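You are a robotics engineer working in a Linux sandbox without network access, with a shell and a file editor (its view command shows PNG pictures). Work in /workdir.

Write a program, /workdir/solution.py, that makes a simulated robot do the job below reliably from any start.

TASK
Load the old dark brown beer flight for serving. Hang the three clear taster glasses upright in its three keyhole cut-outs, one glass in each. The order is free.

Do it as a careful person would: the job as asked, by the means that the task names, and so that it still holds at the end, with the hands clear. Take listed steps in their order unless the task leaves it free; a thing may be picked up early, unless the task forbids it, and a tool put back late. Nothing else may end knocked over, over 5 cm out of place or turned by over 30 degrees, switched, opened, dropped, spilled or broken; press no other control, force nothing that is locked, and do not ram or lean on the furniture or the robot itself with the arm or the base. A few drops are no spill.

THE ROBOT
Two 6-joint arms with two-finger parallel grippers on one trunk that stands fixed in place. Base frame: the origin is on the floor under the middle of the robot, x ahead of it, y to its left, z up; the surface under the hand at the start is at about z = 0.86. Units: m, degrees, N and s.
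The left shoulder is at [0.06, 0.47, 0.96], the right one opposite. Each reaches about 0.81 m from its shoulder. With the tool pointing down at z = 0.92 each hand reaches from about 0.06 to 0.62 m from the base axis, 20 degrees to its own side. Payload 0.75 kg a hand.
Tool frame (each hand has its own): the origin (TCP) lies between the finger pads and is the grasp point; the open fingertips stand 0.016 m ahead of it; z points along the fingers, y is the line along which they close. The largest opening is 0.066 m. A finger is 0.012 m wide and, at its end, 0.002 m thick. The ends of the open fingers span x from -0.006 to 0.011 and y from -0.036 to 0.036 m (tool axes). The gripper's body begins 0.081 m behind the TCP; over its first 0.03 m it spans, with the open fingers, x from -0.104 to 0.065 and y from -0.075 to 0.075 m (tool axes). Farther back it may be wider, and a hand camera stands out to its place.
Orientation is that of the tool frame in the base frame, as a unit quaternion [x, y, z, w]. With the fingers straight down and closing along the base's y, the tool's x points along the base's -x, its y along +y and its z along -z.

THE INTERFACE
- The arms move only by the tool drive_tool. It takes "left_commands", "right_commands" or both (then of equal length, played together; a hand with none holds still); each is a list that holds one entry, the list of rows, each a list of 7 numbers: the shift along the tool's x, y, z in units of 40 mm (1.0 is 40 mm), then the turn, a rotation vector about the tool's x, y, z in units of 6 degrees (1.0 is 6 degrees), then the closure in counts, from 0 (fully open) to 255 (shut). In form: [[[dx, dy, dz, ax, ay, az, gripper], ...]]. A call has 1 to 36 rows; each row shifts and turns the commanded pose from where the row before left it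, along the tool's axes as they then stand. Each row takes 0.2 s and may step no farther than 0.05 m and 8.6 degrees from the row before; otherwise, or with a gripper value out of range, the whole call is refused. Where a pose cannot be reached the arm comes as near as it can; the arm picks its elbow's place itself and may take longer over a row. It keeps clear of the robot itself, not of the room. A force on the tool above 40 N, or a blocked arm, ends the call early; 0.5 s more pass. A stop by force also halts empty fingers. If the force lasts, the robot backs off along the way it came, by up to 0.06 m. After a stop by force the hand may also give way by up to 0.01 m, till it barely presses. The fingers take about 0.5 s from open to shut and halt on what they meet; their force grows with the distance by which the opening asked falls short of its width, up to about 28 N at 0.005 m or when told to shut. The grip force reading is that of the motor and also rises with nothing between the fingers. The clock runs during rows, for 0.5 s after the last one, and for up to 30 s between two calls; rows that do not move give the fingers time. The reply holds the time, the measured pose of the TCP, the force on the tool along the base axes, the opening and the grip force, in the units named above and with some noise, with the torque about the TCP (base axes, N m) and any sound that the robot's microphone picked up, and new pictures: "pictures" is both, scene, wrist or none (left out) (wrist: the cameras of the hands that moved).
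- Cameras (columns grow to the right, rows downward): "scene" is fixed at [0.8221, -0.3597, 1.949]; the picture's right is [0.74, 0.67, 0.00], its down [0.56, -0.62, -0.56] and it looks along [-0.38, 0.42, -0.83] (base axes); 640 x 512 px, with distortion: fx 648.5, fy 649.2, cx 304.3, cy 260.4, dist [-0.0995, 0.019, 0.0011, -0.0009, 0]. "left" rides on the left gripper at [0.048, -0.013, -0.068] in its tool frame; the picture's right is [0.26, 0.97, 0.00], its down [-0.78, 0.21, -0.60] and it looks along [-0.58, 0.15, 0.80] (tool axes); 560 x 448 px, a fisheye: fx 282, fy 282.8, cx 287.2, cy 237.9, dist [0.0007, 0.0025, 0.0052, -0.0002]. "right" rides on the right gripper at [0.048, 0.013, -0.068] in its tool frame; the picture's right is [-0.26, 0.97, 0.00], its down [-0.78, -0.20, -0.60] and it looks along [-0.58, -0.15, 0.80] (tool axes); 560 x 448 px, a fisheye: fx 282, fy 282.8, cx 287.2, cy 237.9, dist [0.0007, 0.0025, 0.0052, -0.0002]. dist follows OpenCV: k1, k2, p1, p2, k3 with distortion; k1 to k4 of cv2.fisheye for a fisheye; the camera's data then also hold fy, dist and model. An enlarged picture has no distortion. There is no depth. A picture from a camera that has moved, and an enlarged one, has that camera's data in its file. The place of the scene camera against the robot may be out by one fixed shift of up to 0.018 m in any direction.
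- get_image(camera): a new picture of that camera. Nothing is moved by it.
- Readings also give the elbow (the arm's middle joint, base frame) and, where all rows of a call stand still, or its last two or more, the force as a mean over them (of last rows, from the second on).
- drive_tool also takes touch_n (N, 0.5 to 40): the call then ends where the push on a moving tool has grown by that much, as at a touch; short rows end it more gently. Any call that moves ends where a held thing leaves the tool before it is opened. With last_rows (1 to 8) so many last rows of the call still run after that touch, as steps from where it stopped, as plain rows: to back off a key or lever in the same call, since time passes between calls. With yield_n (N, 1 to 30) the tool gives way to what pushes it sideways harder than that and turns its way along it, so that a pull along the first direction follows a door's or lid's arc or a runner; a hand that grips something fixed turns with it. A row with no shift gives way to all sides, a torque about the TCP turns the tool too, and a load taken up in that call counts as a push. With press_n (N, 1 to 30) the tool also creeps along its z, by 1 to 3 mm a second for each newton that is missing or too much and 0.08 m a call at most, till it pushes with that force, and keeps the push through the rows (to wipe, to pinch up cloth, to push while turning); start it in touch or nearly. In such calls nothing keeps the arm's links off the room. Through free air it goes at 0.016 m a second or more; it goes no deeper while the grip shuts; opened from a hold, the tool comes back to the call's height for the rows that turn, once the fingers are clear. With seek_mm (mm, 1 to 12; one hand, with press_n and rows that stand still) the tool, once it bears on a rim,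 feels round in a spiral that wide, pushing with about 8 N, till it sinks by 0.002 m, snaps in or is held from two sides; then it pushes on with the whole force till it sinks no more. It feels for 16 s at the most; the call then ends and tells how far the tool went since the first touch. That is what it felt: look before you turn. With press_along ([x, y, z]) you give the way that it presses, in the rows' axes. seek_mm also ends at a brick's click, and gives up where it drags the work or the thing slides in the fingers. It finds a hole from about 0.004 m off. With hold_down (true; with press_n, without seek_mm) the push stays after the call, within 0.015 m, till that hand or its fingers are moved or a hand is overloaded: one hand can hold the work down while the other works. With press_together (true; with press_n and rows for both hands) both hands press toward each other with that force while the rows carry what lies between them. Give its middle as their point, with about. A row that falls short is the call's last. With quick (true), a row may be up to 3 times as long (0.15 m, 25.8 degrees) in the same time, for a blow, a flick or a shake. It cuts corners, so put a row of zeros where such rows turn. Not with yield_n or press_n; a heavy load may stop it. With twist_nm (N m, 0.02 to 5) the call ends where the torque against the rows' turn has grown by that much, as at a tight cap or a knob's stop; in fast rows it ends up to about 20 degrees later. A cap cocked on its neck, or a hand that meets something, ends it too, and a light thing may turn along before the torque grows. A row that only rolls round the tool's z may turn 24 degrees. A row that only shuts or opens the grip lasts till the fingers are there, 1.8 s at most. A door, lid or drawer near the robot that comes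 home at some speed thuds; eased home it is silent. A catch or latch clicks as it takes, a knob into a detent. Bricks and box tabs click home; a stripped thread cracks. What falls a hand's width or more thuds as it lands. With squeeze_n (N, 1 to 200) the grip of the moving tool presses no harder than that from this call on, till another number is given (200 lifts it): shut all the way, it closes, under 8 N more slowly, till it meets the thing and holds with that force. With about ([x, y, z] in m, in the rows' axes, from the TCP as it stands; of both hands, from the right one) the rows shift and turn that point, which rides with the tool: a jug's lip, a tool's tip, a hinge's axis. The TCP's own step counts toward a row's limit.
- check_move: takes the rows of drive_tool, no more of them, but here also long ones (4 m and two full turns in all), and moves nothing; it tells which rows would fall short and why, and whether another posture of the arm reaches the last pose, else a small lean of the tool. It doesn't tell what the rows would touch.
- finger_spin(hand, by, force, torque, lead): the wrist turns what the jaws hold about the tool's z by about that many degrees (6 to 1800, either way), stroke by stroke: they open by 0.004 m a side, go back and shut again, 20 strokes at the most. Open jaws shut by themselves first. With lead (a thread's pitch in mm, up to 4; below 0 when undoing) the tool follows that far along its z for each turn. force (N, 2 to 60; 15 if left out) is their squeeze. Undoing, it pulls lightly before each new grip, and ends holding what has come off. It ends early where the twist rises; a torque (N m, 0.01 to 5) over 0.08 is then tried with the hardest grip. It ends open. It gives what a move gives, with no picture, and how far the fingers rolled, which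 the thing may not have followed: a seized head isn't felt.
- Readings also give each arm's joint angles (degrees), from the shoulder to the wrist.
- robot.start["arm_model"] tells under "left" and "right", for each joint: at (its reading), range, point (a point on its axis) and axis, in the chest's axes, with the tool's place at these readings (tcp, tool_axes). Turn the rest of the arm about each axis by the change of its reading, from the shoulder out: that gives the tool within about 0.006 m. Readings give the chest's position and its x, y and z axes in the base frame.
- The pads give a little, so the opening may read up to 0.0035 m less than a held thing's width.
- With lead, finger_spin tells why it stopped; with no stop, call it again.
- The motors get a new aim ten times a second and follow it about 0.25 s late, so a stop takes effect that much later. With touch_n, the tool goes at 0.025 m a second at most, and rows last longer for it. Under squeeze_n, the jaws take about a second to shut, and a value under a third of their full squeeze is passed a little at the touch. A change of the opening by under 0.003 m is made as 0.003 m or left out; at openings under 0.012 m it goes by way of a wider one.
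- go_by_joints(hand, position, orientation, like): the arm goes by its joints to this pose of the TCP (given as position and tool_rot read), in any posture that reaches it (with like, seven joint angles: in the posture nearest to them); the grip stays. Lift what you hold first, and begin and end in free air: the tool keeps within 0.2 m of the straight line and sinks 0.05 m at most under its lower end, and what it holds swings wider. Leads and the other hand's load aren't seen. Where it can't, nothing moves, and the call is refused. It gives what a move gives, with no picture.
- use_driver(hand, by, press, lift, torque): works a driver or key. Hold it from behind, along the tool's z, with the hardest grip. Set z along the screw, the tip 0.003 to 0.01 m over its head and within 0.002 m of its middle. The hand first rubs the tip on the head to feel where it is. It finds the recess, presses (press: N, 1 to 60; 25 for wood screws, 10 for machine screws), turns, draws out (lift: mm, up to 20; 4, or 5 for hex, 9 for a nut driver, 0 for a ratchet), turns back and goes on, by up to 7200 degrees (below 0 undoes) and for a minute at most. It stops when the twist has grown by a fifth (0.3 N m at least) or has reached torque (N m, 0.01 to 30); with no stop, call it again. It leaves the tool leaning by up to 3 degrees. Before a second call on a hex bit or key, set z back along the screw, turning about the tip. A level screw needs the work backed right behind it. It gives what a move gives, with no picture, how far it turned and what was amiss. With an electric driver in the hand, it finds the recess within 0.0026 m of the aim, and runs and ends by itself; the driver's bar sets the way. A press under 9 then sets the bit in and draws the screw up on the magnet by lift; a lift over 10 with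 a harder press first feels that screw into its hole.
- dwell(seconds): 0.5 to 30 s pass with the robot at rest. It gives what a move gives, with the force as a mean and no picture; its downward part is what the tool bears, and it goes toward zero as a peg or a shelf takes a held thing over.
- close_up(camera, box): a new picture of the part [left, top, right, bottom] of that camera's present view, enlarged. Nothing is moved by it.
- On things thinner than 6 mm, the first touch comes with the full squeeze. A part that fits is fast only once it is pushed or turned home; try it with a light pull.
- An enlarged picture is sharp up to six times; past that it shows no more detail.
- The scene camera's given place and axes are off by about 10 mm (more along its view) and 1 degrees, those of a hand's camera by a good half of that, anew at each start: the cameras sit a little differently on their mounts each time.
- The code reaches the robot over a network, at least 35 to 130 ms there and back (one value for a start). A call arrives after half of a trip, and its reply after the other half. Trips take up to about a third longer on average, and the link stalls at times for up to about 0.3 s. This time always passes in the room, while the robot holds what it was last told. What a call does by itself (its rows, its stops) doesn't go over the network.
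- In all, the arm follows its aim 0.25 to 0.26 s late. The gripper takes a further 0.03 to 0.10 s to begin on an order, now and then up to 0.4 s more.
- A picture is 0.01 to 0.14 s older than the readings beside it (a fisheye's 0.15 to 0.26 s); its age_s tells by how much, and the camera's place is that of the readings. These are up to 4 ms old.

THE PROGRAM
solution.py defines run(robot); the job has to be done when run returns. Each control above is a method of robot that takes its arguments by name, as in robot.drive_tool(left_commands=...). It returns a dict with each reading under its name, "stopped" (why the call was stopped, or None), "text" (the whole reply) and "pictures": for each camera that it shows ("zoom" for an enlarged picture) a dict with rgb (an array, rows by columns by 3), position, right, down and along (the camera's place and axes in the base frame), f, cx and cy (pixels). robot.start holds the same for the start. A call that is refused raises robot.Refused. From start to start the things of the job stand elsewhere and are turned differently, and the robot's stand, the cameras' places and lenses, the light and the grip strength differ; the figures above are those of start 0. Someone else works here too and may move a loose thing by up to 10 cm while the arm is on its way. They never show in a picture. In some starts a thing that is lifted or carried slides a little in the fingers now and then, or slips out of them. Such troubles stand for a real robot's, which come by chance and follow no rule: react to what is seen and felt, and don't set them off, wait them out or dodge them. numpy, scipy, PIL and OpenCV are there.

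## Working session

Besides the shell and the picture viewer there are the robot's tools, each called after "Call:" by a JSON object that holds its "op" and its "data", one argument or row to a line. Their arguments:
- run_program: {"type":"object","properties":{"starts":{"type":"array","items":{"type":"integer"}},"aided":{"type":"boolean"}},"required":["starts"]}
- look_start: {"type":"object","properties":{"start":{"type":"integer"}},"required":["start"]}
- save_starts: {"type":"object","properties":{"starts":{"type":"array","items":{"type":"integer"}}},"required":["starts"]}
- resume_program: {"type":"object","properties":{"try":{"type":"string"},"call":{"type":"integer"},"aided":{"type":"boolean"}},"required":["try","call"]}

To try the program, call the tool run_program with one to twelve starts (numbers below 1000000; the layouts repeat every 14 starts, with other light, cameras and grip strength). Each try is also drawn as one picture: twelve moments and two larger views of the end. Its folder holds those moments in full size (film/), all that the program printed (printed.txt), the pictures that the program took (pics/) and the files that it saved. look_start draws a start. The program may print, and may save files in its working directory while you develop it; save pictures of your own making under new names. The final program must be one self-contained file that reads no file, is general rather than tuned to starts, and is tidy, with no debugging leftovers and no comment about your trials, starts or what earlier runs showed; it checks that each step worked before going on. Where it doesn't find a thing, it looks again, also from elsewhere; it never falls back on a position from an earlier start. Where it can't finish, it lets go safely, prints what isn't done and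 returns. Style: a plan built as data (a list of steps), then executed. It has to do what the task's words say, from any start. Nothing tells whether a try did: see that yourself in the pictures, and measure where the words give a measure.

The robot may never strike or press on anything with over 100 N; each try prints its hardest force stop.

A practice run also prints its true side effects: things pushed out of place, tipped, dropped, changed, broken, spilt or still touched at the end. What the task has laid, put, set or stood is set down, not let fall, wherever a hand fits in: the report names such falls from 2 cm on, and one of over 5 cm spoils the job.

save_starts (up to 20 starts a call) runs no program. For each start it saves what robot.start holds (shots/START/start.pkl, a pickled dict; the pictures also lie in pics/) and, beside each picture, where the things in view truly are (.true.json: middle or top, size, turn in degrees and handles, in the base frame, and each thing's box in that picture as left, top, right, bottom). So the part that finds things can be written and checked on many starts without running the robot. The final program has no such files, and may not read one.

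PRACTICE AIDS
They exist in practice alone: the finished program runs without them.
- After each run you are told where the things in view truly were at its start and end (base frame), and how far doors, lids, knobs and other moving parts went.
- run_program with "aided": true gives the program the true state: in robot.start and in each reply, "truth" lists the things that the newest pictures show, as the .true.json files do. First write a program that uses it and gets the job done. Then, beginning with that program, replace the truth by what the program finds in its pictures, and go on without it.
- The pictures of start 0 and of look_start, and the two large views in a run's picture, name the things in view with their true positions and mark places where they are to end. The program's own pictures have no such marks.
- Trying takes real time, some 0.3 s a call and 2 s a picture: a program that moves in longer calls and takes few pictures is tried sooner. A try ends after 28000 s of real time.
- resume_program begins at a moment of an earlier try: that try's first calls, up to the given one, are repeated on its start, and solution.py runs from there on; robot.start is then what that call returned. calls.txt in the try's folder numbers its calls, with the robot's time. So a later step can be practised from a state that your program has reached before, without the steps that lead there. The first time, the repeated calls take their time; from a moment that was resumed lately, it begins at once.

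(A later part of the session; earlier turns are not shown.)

Call:
{"op": "run_program", "data": {
  "starts": [0,1,3,4,5,11],
  "aided": true
}}

```text
start 0: the program ran to its end; ended at 267 s after 187 calls; force stops 0; side effects: none; picture: runs/011_start0/film.png
truly, at the start (base frame, m): taster glass middle [0.443, 0.336, 0.913], turned 38.0 degrees; old beer flight first keyhole top [0.602, 0.19, 0.906], turned -90.0 degrees; taster glass middle [0.394, 0.067, 0.913], turned 132.0 degrees; old beer flight second keyhole top [0.602, 0.1, 0.906], turned -90.0 degrees; taster glass middle [0.457, -0.13, 0.913], turned -159.0 degrees; old beer flight third keyhole top [0.601, 0.01, 0.906], turned -90.0 degrees; grimy carriage bolt middle [0.577, 0.234, 0.917], turned -90.0 degrees; small-headed carriage bolt middle [0.575, -0.033, 0.917], turned -90.0 degrees; old beer flight middle [0.633, 0.1, 0.959], turned -90.0 degrees; grimy carriage bolt middle [0.693, 0.233, 0.917], turned -90.0 degrees; top tool drawer middle [0.452, 0.069, 0.713], slid to 0.0 (shut 0.0, open 0.36)
truly, at the end (base frame, m): taster glass middle [0.599, 0.193, 0.964], turned -109.0 degrees; old beer flight first keyhole top [0.602, 0.193, 0.906], turned -90.0 degrees; taster glass middle [0.6, 0.102, 0.963], turned 17.0 degrees; old beer flight second keyhole top [0.6, 0.102, 0.906], turned -90.0 degrees; taster glass middle [0.599, 0.012, 0.963], turned 146.0 degrees; old beer flight third keyhole top [0.599, 0.012, 0.906], turned -90.0 degrees; work light button middle [0.51, 0.418, 1.153], slid to -0.0 (shut 0.0, open 0.002); oak flight board middle [0.63, -0.4, 0.975], turned -90.0 degrees; grimy carriage bolt middle [0.577, 0.237, 0.917], turned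 -90.0 degrees; assembly cradle middle [0.63, -0.4, 0.912], turned -90.0 degrees; new carriage bolt middle [0.59, -0.575, 0.868], turned -90.0 degrees; new carriage bolt middle [0.59, -0.609, 0.868], turned -90.0 degrees; new carriage bolt middle [0.59, -0.643, 0.868], turned -90.0 degrees; top supply drawer middle [0.452, -0.549, 0.713], slid to 0.0 (shut 0.0, open 0.36); new carriage bolt middle [0.59, -0.677, 0.868], turned -90.0 degrees
truly, parts that move: top tool drawer slides from 0 (shut) to 360 (open) mm: 0 at the start, 0 to 0 on the way, 0 at the end; top supply drawer slides from 0 (shut) to 360 (open) mm: 0 at the start, 0 to 0 on the way, 0 at the end; second toolbox latch turns from 0 (shut) to 80 (open) degrees: -0 at the start, -0 to -0 on the way, -0 at the end; first toolbox latch turns from 0 (shut) to 80 (open) degrees: -0 at the start, -0 to -0 on the way, -0 at the end; toolbox handle turns from 0 (shut) to 90 (open) degrees: -0 at the start, -0 to -0 on the way, -0 at the end; toolbox lid turns from 0 (shut) to 100 (open) degrees: -0 at the start, -0 to -0 on the way, -0 at the end; work light button slides from 0 (shut) to 2 (open) mm: -0 at the start, -0 to -0 on the way, -0 at the end
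-4.8] true=[0.403, -0.085, 1.059] 0 w=[0.0592, 0.066]
STEP hang left #163
  #165 t=230.5 check_load/see_load rGlass s=0.45 d=[6.9 1.3 1.7] tilt=[-4.6 -0.6] E=[10.   8.3 -4.1] true=[0.457, 0.187, 1.063] 2 w=[0.0581, 0.066]
  #166 t=230.5 hang/find_flight Flight s=0.72 d=[ 2.  -4.1  2.8] tilt=[ 0.1 -0. ] E=[1.  1.9 2.8] true=[0.632, 0.102] -90.0
     move left calls=1 miss=[-0.4 -1.   3.9] w=0.0581 J=[-54.3, 38.2, 72.7] F=[-10.8, 8.5, -4.7]
  #168 t=233.9 check_load/see_load rGlass s=0.50 d=[-4.9 -1.7  2.1] tilt=[3.  1.7] E=[ 7.7  7.2 -2.6] true=[0.474, 0.187, 1.05] 4 w=[0.0581, 0.066]
  #168 t=233.9 hang/see_flight Flight s=0.43 d=[ 6.3 10.7 -5.3] tilt=[ 0.  -0.8] E=[ 7.2 12.8 -5.3] true=[0.632, 0.102] -90.0
     move left calls=1 miss=[ 0.  -2.4  2.5] w=0.0581 J=[-61.8, 34.7, 76.3] F=[-11.3, 8.7, -2.6]
  #170 t=237.1 check_load/see_load rGlass s=0.56 d=[0.5 0.1 0.1] tilt=[-0.9 -0.4] E=[ 8.8  7.6 -1.9] true=[0.513, 0.192, 1.038] 1 w=[0.0581, 0.066]
  #170 t=237.1 hang/see_flight Flight s=0.33 d=[ 0.8 -1.5  2.6] tilt=[-0.3 -0.9] E=[ 8.  11.3 -2.7] true=[0.632, 0.102] -90.0
     move left calls=2 miss=[0.2 0.1 0.1] w=0.0581 J=[-51.3, 30.9, 62.0] F=[6.1, -5.5, -6.2]
  #174 t=244.0 check_load/see_load rGlass s=0.55 d=[ 0.1 -0.4 -0. ] tilt=[-0.4 -0.1] E=[ 7.1  6.9 -3.7] true=[0.6, 0.195, 1.032] 1 w=[0.0581, 0.066]
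STEP lower left #174
     move left calls=2 miss=[0.3 0.8 0.5] w=0.0581 J=[-61.4, 27.5, 73.0] F=[3.8, -3.4, 4.9]
  #177 t=247.9 lower/see_load rGlass s=0.56 d=[ 0.5  0.2 -0.5] tilt=[-0.8 -0.6] E=[ 8.6  7.8 -2.8] true=[0.599, 0.196, 0.993] 1 w=[0.0581, 0.066]
     move left calls=1 miss=[ 0.4 -2.7  2.1] w=0.0581 J=[-69.0, 25.7, 81.2] F=[2.5, -3.3, 4.7]
  #179 t=251.1 lower/see_load rGlass s=0.60 d=[0.2 0.1 0. ] tilt=[-0.9 -0.8] E=[ 8.8  7.8 -1. ] true=[0.599, 0.193, 0.965] 0 w=[0.0581, 0.066]
  #181 t=254.1 let_go/see_load rGlass s=0.59 d=[-0.5  0.1 -1.3] tilt=[-0.4 -0.6] E=[ 9.4  7.7 -0.9] true=[0.599, 0.193, 0.964] 0 w=[0.066, 0.066]
     move left calls=1 miss=[ 1.  -0.   4.3] w=0.066 J=[-76.9, 27.2, 91.5] F=[14.8, -10.1, -2.9]
  #183 t=257.8 let_go/see_glass rGlass s=0.53 d=[1.4 2.1 0.4] tilt=[ 0.1 -1.3] E=[11.6  9.1  0.1] true=[0.599, 0.193, 0.964] 0
  #186 t=263.1 inspect/see_flight Flight s=0.59 d=[-5.7  0.7 -5.6] tilt=[ 0.2 -1.1] E=[ 2.3 12.  -8.3] true=[0.632, 0.102] -90.0
  #186 t=263.1 hang/inspect rGlass s=0.59 d=[2.3 1.9 1.4] tilt=[-1.1 -1.9] E=[ 3.4 12.2 -8.3] true=[0.599, 0.193, 0.964] 0
Done: a glass hangs in each of the three keyholes.

start 1: the program ran to its end; ended at 270 s after 191 calls; force stops 0; side effects: none; picture: runs/011_start1/film.png
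truly, at the start (base frame, m): taster glass middle [0.35, 0.194, 0.913], turned -177.0 degrees; old beer flight first keyhole top [0.552, 0.24, 0.906], turned -90.0 degrees; taster glass middle [0.414, -0.008, 0.913], turned 177.0 degrees; old beer flight second keyhole top [0.552, 0.15, 0.906], turned -90.0 degrees; taster glass middle [0.406, -0.144, 0.913], turned -101.0 degrees; old beer flight third keyhole top [0.551, 0.06, 0.906], turned -90.0 degrees; grimy carriage bolt middle [0.527, 0.284, 0.917], turned -90.0 degrees; small-headed carriage bolt middle [0.525, 0.017, 0.917], turned -90.0 degrees; old beer flight middle [0.583, 0.15, 0.959], turned -90.0 degrees; grimy carriage bolt middle [0.643, 0.283, 0.917], turned -90.0 degrees; top tool drawer middle [0.402, 0.119, 0.713], slid to 0.0 (shut 0.0, open 0.36); grimy carriage bolt middle [0.641, 0.025, 0.917], turned -90.0 degrees; oak flight board middle [0.58, -0.35, 0.975], turned -90.0 degrees
truly, at the end (base frame, m): taster glass middle [0.549, 0.24, 0.965], turned -69.0 degrees; old beer flight first keyhole top [0.552, 0.24, 0.906], turned -90.0 degrees; taster glass middle [0.551, 0.15, 0.963], turned -162.0 degrees; old beer flight second keyhole top [0.551, 0.15, 0.906], turned -90.0 degrees; taster glass middle [0.551, 0.06, 0.962], turned -161.0 degrees; old beer flight third keyhole top [0.551, 0.06, 0.906], turned -90.0 degrees; grimy carriage bolt middle [0.527, 0.284, 0.917], turned -90.0 degrees; oak flight board middle [0.58, -0.35, 0.975], turned -90.0 degrees; new carriage bolt middle [0.54, -0.525, 0.868], turned -90.0 degrees; assembly cradle middle [0.58, -0.35, 0.912], turned -90.0 degrees; new carriage bolt middle [0.54, -0.559, 0.868], turned -90.0 degrees; new carriage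 bolt middle [0.54, -0.593, 0.868], turned -90.0 degrees; new carriage bolt middle [0.54, -0.627, 0.868], turned -90.0 degrees; grimy carriage bolt middle [0.643, 0.283, 0.917], turned -90.0 degrees; old beer flight middle [0.583, 0.15, 0.959], turned -90.0 degrees
truly, parts that move: top tool drawer slides from 0 (shut) to 360 (open) mm: 0 at the start, 0 to 0 on the way, 0 at the end; top supply drawer slides from 0 (shut) to 360 (open) mm: 0 at the start, 0 to 0 on the way, 0 at the end; work light button slides from 0 (shut) to 2 (open) mm: -0 at the start, -0 to -0 on the way, -0 at the end; second toolbox latch turns from 0 (shut) to 80 (open) degrees: -0 at the start, -0 to -0 on the way, -0 at the end; first toolbox latch turns from 0 (shut) to 80 (open) degrees: -0 at the start, -0 to -0 on the way, -0 at the end; toolbox handle turns from 0 (shut) to 90 (open) degrees: -0 at the start, -0 to -0 on the way, -0 at the end
28.1 check_load/see_load rGlass s=0.56 d=[-0.6  0.3  0.3] tilt=[ 0.7 -0.2] E=[ 4.2 -2.7  1.6] true=[0.411, 0.25, 1.053] 2 w=[0.0578, 0.066]
  #166 t=228.1 hang/find_flight Flight s=0.64 d=[ 4.3 -0.4  0.8] tilt=[-0.1 -0.1] E=[4.3 5.6 0.8] true=[0.583, 0.15] -90.0
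     move left calls=1 miss=[-1.8  0.9 -0.5] w=0.0578 J=[-62.9, 32.5, 78.8] F=[-9.6, 8.5, -3.2]
  #168 t=231.4 check_load/see_load rGlass s=0.62 d=[-0.7  0.1  0. ] tilt=[0.1 0.2] E=[ 3.8 -2.1  1. ] true=[0.43, 0.249, 1.04] 2 w=[0.0578, 0.066]
  #168 t=231.4 hang/see_flight Flight s=0.42 d=[-1.5 -8.3  3.9] tilt=[-0.   1.6] E=[ 2.8 -2.3  3.9] true=[0.583, 0.15] -90.0
     move left calls=1 miss=[-1.3  0.6 -1.9] w=0.0578 J=[-62.8, 29.1, 79.0] F=[-12.5, 7.4, -4.1]
  #170 t=234.9 check_load/see_load rGlass s=0.58 d=[-0.6  0.1  0.3] tilt=[0.8 1.9] E=[ 3.5 -2.5  1.3] true=[0.461, 0.239, 1.036] 0 w=[0.0578, 0.066]
  #170 t=234.9 hang/see_flight Flight s=0.45 d=[-0.2 -1.1 -0.2] tilt=[0.  1.6] E=[ 2.7 -3.4  3.7] true=[0.583, 0.15] -90.0
     move left calls=1 miss=[ 0.4  0.8 -0.8] w=0.0578 J=[-56.2, 22.1, 68.2] F=[-13.6, 6.9, -2.4]
  #173 t=240.6 check_load/see_load rGlass s=0.60 d=[-0.1 -0.4 -0.2] tilt=[-0.4  2. ] E=[ 2.9 -3.5 -0.3] true=[0.548, 0.242, 1.03] 1 w=[0.0578, 0.066]
STEP lower left #173
     move left calls=3 miss=[ 0.1 -0.3  0. ] w=0.0578 J=[-70.5, 19.3, 83.5] F=[-12.6, 7.1, -1.4]
  #177 t=245.6 lower/see_load rGlass s=0.59 d=[ 0.   0.2 -0.3] tilt=[0.1 1.8] E=[ 2.9 -3.3  0.4] true=[0.548, 0.24, 0.992] 0 w=[0.0578, 0.066]
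     move left calls=1 miss=[ 0.9 -0.2  1.7] w=0.0578 J=[-87.0, 18.5, 100.9] F=[1.7, -2.3, 6.4]
  #179 t=248.8 lower/see_load rGlass s=0.63 d=[-1.   0.3  0.7] tilt=[0.5 2.1] E=[ 3.  -3.6  1.6] true=[0.549, 0.24, 0.965] 1 w=[0.0578, 0.066]
  #181 t=251.7 let_go/see_load rGlass s=0.61 d=[0.1 0.3 0.3] tilt=[0.1 1.7] E=[ 2.9 -3.8  0.9] true=[0.549, 0.24, 0.965] 1 w=[0.066, 0.066]
     move left calls=4 miss=[ 0.5 -0.8  0.5] w=0.066 J=[-87.3, 18.0, 101.3] F=[-12.1, 5.2, 1.8]
     move left calls=1 miss=[ 1.4 -0.2  1.7] w=0.066 J=[-93.4, 20.4, 109.0] F=[14.3, -8.0, -2.6]
  #187 t=260.1 let_go/see_glass rGlass s=0.47 d=[1.  1.7 0.3] tilt=[0.1 0.9] E=[ 3.9 -3.   1.1] true=[0.549, 0.24, 0.965] 1
  #190 t=265.8 inspect/see_flight Flight s=0.58 d=[ 3.2  9.6 -3.3] tilt=[0.1 0.7] E=[5.9 6.1 0.5] true=[0.583, 0.15] -90.0
  #190 t=265.8 hang/inspect rGlass s=0.59 d=[5.3 1.3 1.4] tilt=[-3.1  0.4] E=[ 5.8  6.9 -3.3] true=[0.549, 0.24, 0.965] 1
Done: a glass hangs in each of the three keyholes.

start 3: the program ran to its end; ended at 403 s after 296 calls; force stops 0; side effects: none; picture: runs/011_start3/film.png
truly, at the start (base frame, m): taster glass middle [0.447, 0.275, 0.913], turned -80.0 degrees; taster glass middle [0.346, -0.038, 0.913], turned -55.0 degrees; taster glass middle [0.424, -0.195, 0.913], turned -130.0 degrees; old beer flight third keyhole top [0.601, 0.01, 0.906], turned -90.0 degrees; small-headed carriage bolt middle [0.575, -0.033, 0.917], turned -90.0 degrees; work light button middle [0.51, 0.418, 1.153], slid to -0.0 (shut 0.0, open 0.002); old beer flight middle [0.633, 0.1, 0.959], turned -90.0 degrees
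truly, at the end (base frame, m): taster glass middle [0.598, 0.19, 0.963], turned -88.0 degrees; old beer flight first keyhole top [0.601, 0.19, 0.906], turned -90.0 degrees; taster glass middle [0.6, 0.1, 0.96], turned -26.0 degrees; old beer flight second keyhole top [0.6, 0.1, 0.906], turned -90.0 degrees; taster glass middle [0.6, 0.01, 0.96], turned -76.0 degrees; old beer flight third keyhole top [0.6, 0.01, 0.906], turned -90.0 degrees; work light button middle [0.51, 0.418, 1.153], slid to -0.0 (shut 0.0, open 0.002); oak flight board middle [0.63, -0.4, 0.975], turned -90.0 degrees; grimy carriage bolt middle [0.576, 0.235, 0.917], turned -90.0 degrees; assembly cradle middle [0.63, -0.4, 0.912], turned -90.0 degrees; new carriage bolt middle [0.59, -0.575, 0.868], turned -90.0 degrees; new carriage bolt middle [0.59, -0.609, 0.868], turned -90.0 degrees; new carriage bolt middle [0.59, -0.643, 0.868], turned -90.0 degrees; top supply drawer middle [0.452, -0.549, 0.713], slid to 0.0 (shut 0.0, open 0.36); new carriage bolt middle [0.59, -0.677, 0.868], turned -90.0 degrees
truly, parts that move: work light button slides from 0 (shut) to 2 (open) mm: -0 at the start, -0 to -0 on the way, -0 at the end; top supply drawer slides from 0 (shut) to 360 (open) mm: 0 at the start, 0 to 0 on the way, 0 at the end; top tool drawer slides from 0 (shut) to 360 (open) mm: 0 at the start, 0 to 0 on the way, 0 at the end; first toolbox latch turns from 0 (shut) to 80 (open) degrees: -0 at the start, -0 to -0 on the way, -0 at the end; second toolbox latch turns from 0 (shut) to 80 (open) degrees: -0 at the start, -0 to -0 on the way, -0 at the end; toolbox handle turns from 0 (shut) to 90 (open) degrees: -0 at the start, -0 to -0 on the way, -0 at the end; toolbox lid turns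 from 0 (shut) to 100 (open) degrees: -0 at the start, -0 to -0 on the way, -0 at the end
 F=[-11.2, 18.1, -3.6]
  #269 t=357.6 check_load/see_load rGlass s=0.48 d=[ 0.3 -0.1 -1. ] tilt=[0.1 0.5] E=[ 5.3  6.2 -3.6] true=[0.477, 0.002, 1.043] 4 w=[0.0593, 0.0659]
  #269 t=357.6 hang/see_flight Flight s=0.33 d=[ -3.2   2.4 -13.3] tilt=[1.8 3.1] E=[ -3.    5.4 -13.3] true=[0.632, 0.1] -90.0
     move left calls=1 miss=[ 0.5 -1.2 -1.3] w=0.0593 J=[-72.6, 49.2, 88.7] F=[-13.4, 18.7, -4.3]
  #271 t=360.9 check_load/see_load rGlass s=0.47 d=[-0.7  0.3  0.5] tilt=[2.3 3.6] E=[ 4.   6.6 -2.1] true=[0.512, 0.011, 1.033] 1 w=[0.0593, 0.0659]
  #271 t=360.9 hang/see_flight Flight s=0.31 d=[1.3 0.3 1.1] tilt=[1.7 3.3] E=[ -1.7   5.7 -12.3] true=[0.632, 0.1] -90.0
     move left calls=2 miss=[ 0.1 -0.7  0.4] w=0.0593 J=[-63.4, 44.9, 74.3] F=[-19.4, 23.0, -3.2]
  #275 t=368.0 check_load/see_load rGlass s=0.55 d=[-0.  -0.  -0.1] tilt=[2.1 4. ] E=[ 3.6  5.3 -2.4] true=[0.598, 0.013, 1.025] 1 w=[0.0593, 0.0659]
STEP lower left #275
     move left calls=1 miss=[-0.7 -0.4  0. ] w=0.0593 J=[-69.5, 42.3, 82.7] F=[2.9, -2.9, 4.8]
  #277 t=371.4 lower/see_load rGlass s=0.49 d=[ 0.8 -0.1 -1.2] tilt=[1.6 3.5] E=[ 4.3  6.3 -2.9] true=[0.596, 0.01, 0.986] 1 w=[0.0593, 0.0659]
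     move left calls=1 miss=[1.4 0.6 8.3] w=0.0593 J=[-74.5, 41.1, 88.5] F=[6.1, -6.8, 7.5]
  #279 t=374.8 lower/see_load rGlass s=0.58 d=[ 0.   0.2 -0. ] tilt=[0.9 3.8] E=[ 4.8  6.  -2.9] true=[0.597, 0.01, 0.967] 2 w=[0.0593, 0.0659]
     move left calls=1 miss=[0.7 0.8 7.2] w=0.0593 J=[-73.2, 41.6, 87.3] F=[-12.9, 18.5, 3.3]
  #281 t=377.0 lower/see_load rGlass s=0.58 d=[ 2.3 -0.6  0. ] tilt=[0.  3.8] E=[ 4.1  5.9 -3. ] true=[0.598, 0.01, 0.966] 2 w=[0.0593, 0.0659]
     move left calls=1 miss=[0.6 0.8 6.4] w=0.0593 J=[-72.5, 41.7, 86.6] F=[2.2, -0.8, 6.1]
  #284 t=380.5 let_go/see_load rGlass s=0.60 d=[5.7 1.4 0.9] tilt=[1.2 4.3] E=[ 4.1  6.  -3. ] true=[0.6, 0.01, 0.96] 1 w=[0.0659, 0.0659]
     move left calls=6 miss=[-0.4  0.  -2.1] w=0.0659 J=[-72.6, 41.0, 87.5] F=[-5.8, 5.7, 2.7]
     move left calls=1 miss=[ 0.6 -0.1  3.5] w=0.0659 J=[-79.0, 42.6, 97.0] F=[16.8, -20.5, -3.2]
  #292 t=390.9 let_go/see_glass rGlass s=0.53 d=[ 0.3  1.7 -1.7] tilt=[1.3 3.9] E=[ 4.4  7.4 -4.6] true=[0.6, 0.01, 0.96] 1
  #295 t=397.5 inspect/see_flight Flight s=0.60 d=[-5.  -3.8  1.4] tilt=[1.8 2.9] E=[ -6.7   1.9 -10.8] true=[0.632, 0.1] -90.0
  #295 t=397.5 hang/inspect rGlass s=0.61 d=[ 1.2 -0.9 -0.8] tilt=[0.7 3.6] E=[-5.8  1.3 -6. ] true=[0.6, 0.01, 0.96] 1
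Done: a glass hangs in each of the three keyholes.

start 4: the program ran to its end; ended at 794 s after 549 calls; force stops 0; side effects: none; picture: runs/011_start4/film.png
truly, at the start (base frame, m): taster glass middle [0.482, 0.034, 0.913], turned -177.0 degrees; old beer flight first keyhole top [0.652, 0.14, 0.906], turned -90.0 degrees; taster glass middle [0.424, -0.151, 0.913], turned -141.0 degrees; old beer flight second keyhole top [0.652, 0.05, 0.906], turned -90.0 degrees; taster glass middle [0.673, -0.205, 0.913], turned -58.0 degrees; old beer flight third keyhole top [0.651, -0.04, 0.906], turned -90.0 degrees; grimy carriage bolt middle [0.627, 0.185, 0.917], turned -90.0 degrees; work light button middle [0.56, 0.368, 1.153], slid to -0.0 (shut 0.0, open 0.002); small-headed carriage bolt middle [0.625, -0.083, 0.917], turned -90.0 degrees; old beer flight middle [0.683, 0.05, 0.959], turned -90.0 degrees; top tool drawer middle [0.502, 0.019, 0.713], slid to 0.0 (shut 0.0, open 0.36)
truly, at the end (base frame, m): taster glass middle [0.424, -0.151, 0.913], turned -141.0 degrees; old beer flight first keyhole top [0.651, 0.139, 0.906], turned -90.0 degrees; taster glass middle [0.65, 0.049, 0.963], turned -171.0 degrees; old beer flight second keyhole top [0.651, 0.049, 0.906], turned -90.0 degrees; taster glass middle [0.673, -0.205, 0.913], turned -58.0 degrees; old beer flight third keyhole top [0.65, -0.041, 0.906], turned -90.0 degrees; small-headed carriage bolt middle [0.624, -0.084, 0.917], turned -90.0 degrees; oak flight board middle [0.68, -0.45, 0.975], turned -90.0 degrees; assembly cradle middle [0.68, -0.45, 0.912], turned -90.0 degrees; top tool drawer middle [0.502, 0.019, 0.713], slid to 0.0 (shut 0.0, open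 0.36); old beer flight middle [0.682, 0.049, 0.959], turned -90.0 degrees; new carriage bolt middle [0.64, -0.625, 0.868], turned -90.0 degrees; grimy carriage bolt middle [0.626, 0.183, 0.917], turned -90.0 degrees; grimy carriage bolt middle [0.741, -0.076, 0.917], turned -90.0 degrees
truly, parts that move: work light button slides from 0 (shut) to 2 (open) mm: -0 at the start, -0 to -0 on the way, -0 at the end; top tool drawer slides from 0 (shut) to 360 (open) mm: 0 at the start, 0 to 0 on the way, 0 at the end; first toolbox latch turns from 0 (shut) to 80 (open) degrees: -0 at the start, -0 to -0 on the way, -0 at the end; second toolbox latch turns from 0 (shut) to 80 (open) degrees: -0 at the start, -0 to -0 on the way, -0 at the end; toolbox handle turns from 0 (shut) to 90 (open) degrees: -0 at the start, -0 to -0 on the way, -0 at the end; toolbox lid turns from 0 (shut) to 100 (open) degrees: -0 at the start, -0 to -0 on the way, -0 at the end
.963] 1
  #510 t=733.3 survey/hangs Glass s=0.59 d=[5.7 8.1 3.1] tilt=[-2. -3.] E=[-16.1 -12.    1. ] true=[0.65, 0.049, 0.963] 1
  #511 t=733.3 survey/hangs Glass s=0.27 d=[ 10.4 -16.   -1.8] tilt=[-4.5 11.5] E=[ -13.8 -112.7   -5.1] true=[0.65, 0.049, 0.963] 1
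  #512 t=733.3 survey/find_glasses Glass s=0.73 d=[-3.1 -1.6  2. ] tilt=[-0.3 -0.6] E=[-21.3 -17.2   1.5] true=[0.673, -0.205, 0.913] 0
  #525 t=753.0 survey/find_glasses Glass s=0.48 d=[-1.4 -1.2  1.6] tilt=[0.2 0. ] E=[ 23.8 -30.2 -48.9] true=[0.65, 0.049, 0.963] 1
  #525 t=753.0 survey/find_glasses Glass s=0.55 d=[ 15.2 -12.3 -14.9] tilt=[0.2 0.1] E=[-38.7  -1.1 -15.4] true=[0.424, -0.151, 0.913] 0
PLAN 0.5s [630.  32. 969.] shift [-1.1  0.3 -6.8] mounts [array([ 1.1,  6.9, -3.3]), array([ 6.2, -2.2, -1.8])]
     fetch left [ 374. -141.  860.] -42 30
     hang left 0 -10 30
     fetch right [ 653. -220.  860.] 2 30
     hang right 2 21 30
STEP fetch left #525
  #527 t=760.2 fetch/see_glass rGlass s=0.64 d=[ 43.5 -14.5 -14.1] tilt=[1.7 0. ] E=[ -4.7  -4.3 -14.6] true=[0.424, -0.151, 0.913] 0
Looking again, because the glass is not where it was.
  #530 t=767.3 survey/find_flight Flight s=0.69 d=[-5.5 -3.6  4.2] tilt=[ 0.3 -0.6]
  #531 t=767.3 survey/hangs Glass s=0.44 d=[  3.3 -29.5  -0.1] tilt=[ 1.4 28.8] E=[-15.1  70.4  -9.2] true=[0.65, 0.049, 0.963] 1
  #532 t=767.3 survey/hangs Glass s=0.58 d=[2.9 6.5 3.4] tilt=[-0.9 -2.6] E=[-17.4 -12.5   1.3] true=[0.65, 0.049, 0.963] 1
  #533 t=767.3 survey/hangs Glass s=0.24 d=[  8.2 -19.4   0. ] tilt=[-4.8 11.5] E=[ -15.5 -115.4   -3.2] true=[0.65, 0.049, 0.963] 1
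  #534 t=767.3 survey/find_glasses Glass s=0.71 d=[-1.9 -0.5  0.5] tilt=[-0.4 -0.5] E=[-20.2 -16.   -0. ] true=[0.673, -0.205, 0.913] 0
  #547 t=786.9 survey/find_glasses Glass s=0.54 d=[-2.6  2.1  0.8] tilt=[0.2 0. ] E=[ 27.5 -31.9 -49.7] true=[0.65, 0.049, 0.963] 1
  #547 t=786.9 survey/find_glasses Glass s=0.54 d=[ 10.4 -12.3 -14.1] tilt=[0.2 0.2] E=[-38.4  -1.1 -14.6] true=[0.424, -0.151, 0.913] 0
PLAN 0.5s [630.  32. 969.] shift [-1.1  0.3 -6.8] mounts [array([ 1.1,  6.9, -3.3]), array([ 6.2, -2.2, -1.8])]
     fetch left [ 375. -141.  860.] -42 30
     hang left 0 -10 30
     fetch right [ 653. -220.  860.] 2 30
     hang right 2 21 30
STEP fetch left #547
  #549 t=794.0 fetch/see_glass rGlass s=0.65 d=[ 41.7 -14.1 -14.2] tilt=[1.9 0.1] E=[ -5.4  -4.3 -14.7] true=[0.424, -0.151, 0.913] 0
Looking again, because the glass is not where it was.
Not done: 2 of the three keyholes got no glass.

start 5: the program ran to its end; ended at 266 s after 227 calls; force stops 0; side effects: none; picture: runs/011_start5/film.png
truly, at the start (base frame, m): taster glass middle [0.508, 0.336, 0.913], turned -26.0 degrees; taster glass middle [0.415, 0.034, 0.913], turned 57.0 degrees; taster glass middle [0.416, -0.205, 0.913], turned 69.0 degrees; old beer flight third keyhole top [0.601, 0.01, 0.906], turned -90.0 degrees; small-headed carriage bolt middle [0.575, -0.033, 0.917], turned -90.0 degrees; work light button middle [0.51, 0.418, 1.153], slid to -0.0 (shut 0.0, open 0.002); old beer flight middle [0.633, 0.1, 0.959], turned -90.0 degrees; top tool drawer middle [0.452, 0.069, 0.713], slid to 0.0 (shut 0.0, open 0.36)
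truly, at the end (base frame, m): taster glass middle [0.508, 0.336, 0.913], turned -26.0 degrees; old beer flight first keyhole top [0.602, 0.19, 0.906], turned -90.0 degrees; taster glass middle [0.601, 0.099, 0.963], turned 68.0 degrees; old beer flight second keyhole top [0.601, 0.099, 0.906], turned -90.0 degrees; taster glass middle [0.6, 0.01, 0.963], turned 62.0 degrees; old beer flight third keyhole top [0.601, 0.009, 0.906], turned -90.0 degrees; work light button middle [0.51, 0.418, 1.153], slid to -0.0 (shut 0.0, open 0.002); oak flight board middle [0.63, -0.4, 0.975], turned -90.0 degrees; grimy carriage bolt middle [0.577, 0.234, 0.917], turned -90.0 degrees; assembly cradle middle [0.63, -0.4, 0.912], turned -90.0 degrees; new carriage bolt middle [0.59, -0.575, 0.868], turned -90.0 degrees; new carriage bolt middle [0.59, -0.609, 0.868], turned -90.0 degrees; new carriage bolt middle [0.59, -0.643, 0.868], turned -90.0 degrees; top supply drawer middle [0.452, -0.549, 0.713], slid to 0.0 (shut 0.0, open 0.36); new carriage bolt middle [0.59, -0.677, 0.868], turned -90.0 degrees
truly, parts that move: work light button slides from 0 (shut) to 2 (open) mm: -0 at the start, -0 to -0 on the way, -0 at the end; top tool drawer slides from 0 (shut) to 360 (open) mm: 0 at the start, 0 to 0 on the way, 0 at the end; top supply drawer slides from 0 (shut) to 360 (open) mm: 0 at the start, 0 to 0 on the way, 0 at the end; first toolbox latch turns from 0 (shut) to 80 (open) degrees: -0 at the start, -0 to -0 on the way, -0 at the end; second toolbox latch turns from 0 (shut) to 80 (open) degrees: -0 at the start, -0 to -0 on the way, -0 at the end; toolbox handle turns from 0 (shut) to 90 (open) degrees: -0 at the start, -0 to -0 on the way, -0 at the end; toolbox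 lid turns from 0 (shut) to 100 (open) degrees: -0 at the start, -0 to -0 on the way, -0 at the end
  #210 t=229.7 survey/find_flight Flight s=0.76 d=[ 2.5 -1.2  1.9] tilt=[-0.2 -0. ]
  #211 t=229.7 survey/hangs Glass s=0.33 d=[  5.9 -22.5   2.3] tilt=[-4.3 16.6] E=[-10.9  90.5  -2.1] true=[0.601, 0.099, 0.963] 1
  #212 t=229.7 survey/hangs Glass s=0.71 d=[ 3.8 -3.8  1.4] tilt=[-1.6  1.1] E=[-8.2  4.9 -0.6] true=[0.601, 0.099, 0.963] 1
  #213 t=229.7 survey/hangs Glass s=0.69 d=[ 1.  -2.7  2.4] tilt=[-0.7  0.3] E=[-6.7  4.3  0.4] true=[0.6, 0.01, 0.963] 1
  #214 t=229.7 survey/find_glasses Glass s=0.60 d=[-20.5  13.8  24.2] tilt=[-0.4  0.1] E=[ 13.1 -10.1 -26.3] true=[0.601, 0.099, 0.963] 1
  #215 t=229.7 survey/find_glasses Glass s=0.62 d=[-19.   15.5  24.7] tilt=[-0.4 -0. ] E=[ 15.7 -14.5 -25.8] true=[0.6, 0.01, 0.963] 1
Looking again, because no glass was found that an arm can bring to a free keyhole.
  #216 t=229.7 survey/find_flight Flight s=0.76 d=[ 3.2 -1.7  0.7] tilt=[-0.2  0.1]
  #217 t=229.7 survey/hangs Glass s=0.32 d=[ -5.8 -26.5  -1. ] tilt=[ 4. 22.] E=[-13.8  90.9  -7.2] true=[0.601, 0.099, 0.963] 1
  #218 t=229.7 survey/hangs Glass s=0.70 d=[ 2.7 -2.9  1.3] tilt=[-1.4  0.8] E=[-8.4  5.2 -0.7] true=[0.601, 0.099, 0.963] 1
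  #219 t=229.7 survey/hangs Glass s=0.73 d=[ 2.8 -3.2  1.5] tilt=[-1.3  0.4] E=[-5.4  3.5 -0.5] true=[0.6, 0.01, 0.963] 1
  #220 t=229.7 survey/find_glasses Glass s=0.64 d=[-24.1  15.9  27.8] tilt=[-0.3  0.3] E=[  9.6  -7.8 -22.7] true=[0.601, 0.099, 0.963] 1
  #221 t=229.7 survey/find_glasses Glass s=0.59 d=[-21.6  18.7  21.8] tilt=[-0.3 -0.1] E=[ 18.1 -16.4 -28.7] true=[0.6, 0.01, 0.963] 1
Looking again, because no glass was found that an arm can bring to a free keyhole.
  #222 t=229.7 survey/find_flight Flight s=0.77 d=[ 2.7 -1.3  1.5] tilt=[-0.2  0. ]
  #223 t=229.7 survey/hangs Glass s=0.32 d=[  2.8 -21.3   2.3] tilt=[-3.2 16.2] E=[-12.5  91.2  -1.9] true=[0.601, 0.099, 0.963] 1
  #224 t=229.7 survey/hangs Glass s=0.70 d=[ 3.3 -3.1  1.6] tilt=[-1.5  0.8] E=[-8.4  5.3 -0.4] true=[0.601, 0.099, 0.963] 1
  #225 t=229.7 survey/hangs Glass s=0.72 d=[ 1.8 -3.1  2.5] tilt=[-1.   0.5] E=[-6.3  4.   0.5] true=[0.6, 0.01, 0.963] 1
  #226 t=229.7 survey/find_glasses Glass s=0.61 d=[-20.   13.5  23.9] tilt=[-0.6  0.2] E=[ 13.4 -10.3 -26.6] true=[0.601, 0.099, 0.963] 1
  #227 t=229.7 survey/find_glasses Glass s=0.63 d=[-24.4  21.2  24.9] tilt=[-0.4 -0.2] E=[ 15.2 -14.  -25.6] true=[0.6, 0.01, 0.963] 1
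Looking again, because no glass was found that an arm can bring to a free keyhole.
Not done: 1 of the three keyholes got no glass.

start 11: the program ran to its end; ended at 812 s after 539 calls; force stops 0; side effects: glass tipped; picture: runs/011_start11/film.png
truly, at the start (base frame, m): taster glass middle [0.536, 0.385, 0.913], turned 97.0 degrees; taster glass middle [0.354, 0.069, 0.913], turned 129.0 degrees; taster glass middle [0.588, -0.054, 0.913], turned -102.0 degrees; old beer flight third keyhole top [0.601, 0.06, 0.906], turned -90.0 degrees; small-headed carriage bolt middle [0.575, 0.017, 0.917], turned -90.0 degrees; work light button middle [0.51, 0.468, 1.153], slid to -0.0 (shut 0.0, open 0.002)
truly, at the end (base frame, m): taster glass middle [0.597, 0.351, 0.887], turned 76.0 degrees; taster glass middle [0.587, -0.054, 0.913], turned -105.0 degrees; old beer flight second keyhole top [0.603, 0.158, 0.906], turned -91.0 degrees; taster glass middle [0.6, 0.068, 0.963], turned 143.0 degrees; old beer flight third keyhole top [0.602, 0.068, 0.906], turned -91.0 degrees; small-headed carriage bolt middle [0.575, 0.025, 0.917], turned -91.0 degrees; grimy carriage bolt middle [0.692, 0.032, 0.917], turned -91.0 degrees; old beer flight middle [0.634, 0.158, 0.959], turned -91.0 degrees; second toolbox latch middle [0.806, -0.022, 0.958], turned to -0.0 degrees (shut 0.0, open 80.0); thin walnut strip middle [0.793, 0.045, 0.863], turned -91.0 degrees; wood chip middle [0.813, -0.046, 0.861], turned -132.0 degrees; assembly cradle middle [0.63, -0.35, 0.912], turned -90.0 degrees; oak flight board middle [0.63, -0.35, 0.975], turned -90.0 degrees; top tool drawer middle [0.452, 0.119, 0.713], slid to 0.0 (shut 0.0, open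 0.36); grimy carriage bolt middle [0.58, 0.293, 0.917], turned -91.0 degrees; first toolbox latch middle [0.806, 0.212, 0.958], turned to -0.0 degrees (shut 0.0, open 80.0)
truly, parts that move: work light button slides from 0 (shut) to 2 (open) mm: -0 at the start, -0 to -0 on the way, -0 at the end; top supply drawer slides from 0 (shut) to 360 (open) mm: 0 at the start, 0 to 0 on the way, 0 at the end; top tool drawer slides from 0 (shut) to 360 (open) mm: 0 at the start, 0 to 0 on the way, 0 at the end; first toolbox latch turns from 0 (shut) to 80 (open) degrees: -0 at the start, -0 to -0 on the way, -0 at the end; second toolbox latch turns from 0 (shut) to 80 (open) degrees: -0 at the start, -0 to -0 on the way, -0 at the end; toolbox handle turns from 0 (shut) to 90 (open) degrees: -0 at the start, -0 to -0 on the way, -0 at the end; toolbox lid turns from 0 (shut) to 100 (open) degrees: -0 at the start, -0 to -0 on the way, -0 at the end
 Glass s=0.67 d=[-13.8  -1.3   2.8] tilt=[10.1 -0.9] E=[-9.9 36.  -0. ] true=[0.6, 0.068, 0.963] 10
  #507 t=770.8 survey/find_glasses Glass s=0.68 d=[-2.5  0.5 -0.3] tilt=[-0.2  0.3] E=[-9.6 34.7 -0.8] true=[0.587, -0.054, 0.913] 0
  #510 t=770.8 survey/find_glasses Glass s=0.56 d=[-24.4  36.4 -14.7] tilt=[ 0.7 -0.1] E=[ -0.8  20.4 -15.2] true=[0.587, -0.054, 0.913] 0
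  #517 t=780.5 survey/find_glasses Glass s=0.44 d=[-1.2  1.6  0.1] tilt=[0.  0.2] E=[76.9 20.8 25.6] true=[0.597, 0.351, 0.887] 83
PLAN 0.8s [597. 196. 969.] shift [-6.3 55.3 -3.4] mounts [array([ 6.8, -0.8, -5.3]), array([-0.7, -5.4, -3.1])]
     fetch left [577. -19. 860.] -4 25
     hang left 0 -4 25
STEP fetch left #517
  #519 t=787.2 fetch/see_glass rGlass s=0.58 d=[ 31.1 -19.3   1.8] tilt=[-2.1 -0.8] E=[19.5 14.6  1.2] true=[0.587, -0.054, 0.913] 0
     move left calls=1 miss=[-0.3 -1.2  0.4] w=0.066 J=[-36.4, 74.6, 62.8] F=[3.4, -5.0, 7.2]
  #521 t=790.0 take/see_glass rGlass s=0.58 d=[ 2.2 -5.5  0.6] tilt=[-1.5 -0.1] E=[22.2  9.7  1.8] true=[0.587, -0.054, 0.913] 0
     move left calls=1 miss=[-0.8 -1.5  1. ] w=0.066 J=[-61.1, 61.2, 86.3] F=[1.2, -4.4, 6.5]
  #523 t=793.0 take/see_glass rGlass s=0.44 d=[-2.  -8.3  5.8] tilt=[0.3 2. ] E=[21.9  3.4  7.6] true=[0.587, -0.054, 0.913] 0
     move left calls=1 miss=[-1.  -1.7  0.9] w=0.066 J=[-69.6, 59.7, 95.2] F=[1.4, -4.8, 5.0]
  #525 t=795.2 take/see_glass rGlass s=0.41 d=[ 2.5 -0.6  4.7] tilt=[-3.3  0.7] E=[21.1  1.7 12.2] true=[0.587, -0.054, 0.913] 0
     move left calls=2 miss=[ 0.6 -2.3  1.4] w=0.066 J=[-70.8, 58.5, 96.8] F=[-8.5, 22.3, 0.8]
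  #528 t=798.3 take/see_glass rGlass s=0.38 d=[-7.6  0.2  0.3] tilt=[-1.2  1.2] E=[15.5  2.3 12.6] true=[0.587, -0.054, 0.913] 0
     move left calls=1 miss=[ 1.  -0.3 -0.8] w=0.066 J=[-67.5, 56.4, 88.7] F=[-13.6, 22.3, 0.7]
  #530 t=801.0 take/see_glass rGlass s=0.45 d=[-5.8 -1.2 -3.6] tilt=[-0.8  1.3] E=[10.   1.3  9. ] true=[0.587, -0.054, 0.913] 0
     move left calls=1 miss=[ 0.  -0.7 -1.9] w=0.066 J=[-63.1, 56.6, 79.7] F=[-16.7, 26.1, 0.4]
  #532 t=803.5 take/see_glass rGlass s=0.45 d=[-1.  -0.5 -1.7] tilt=[-0.7  0.7] E=[9.1 0.2 7.3] true=[0.587, -0.054, 0.913] 0
     move left calls=6 miss=[ 1.  -3.2  8.5] w=0.066 J=[-78.0, 53.4, 87.9] F=[17.5, -30.8, -6.0]
  #539 t=811.8 take/see_glass rGlass s=0.44 d=[-3.9 -3.9 -0. ] tilt=[0.2 1.7] E=[ 6.  -2.8  7.2] true=[0.587, -0.054, 0.913] 0
Looking again, because the left arm cannot reach that far.
Not done: 2 of the three keyholes got no glass.
```

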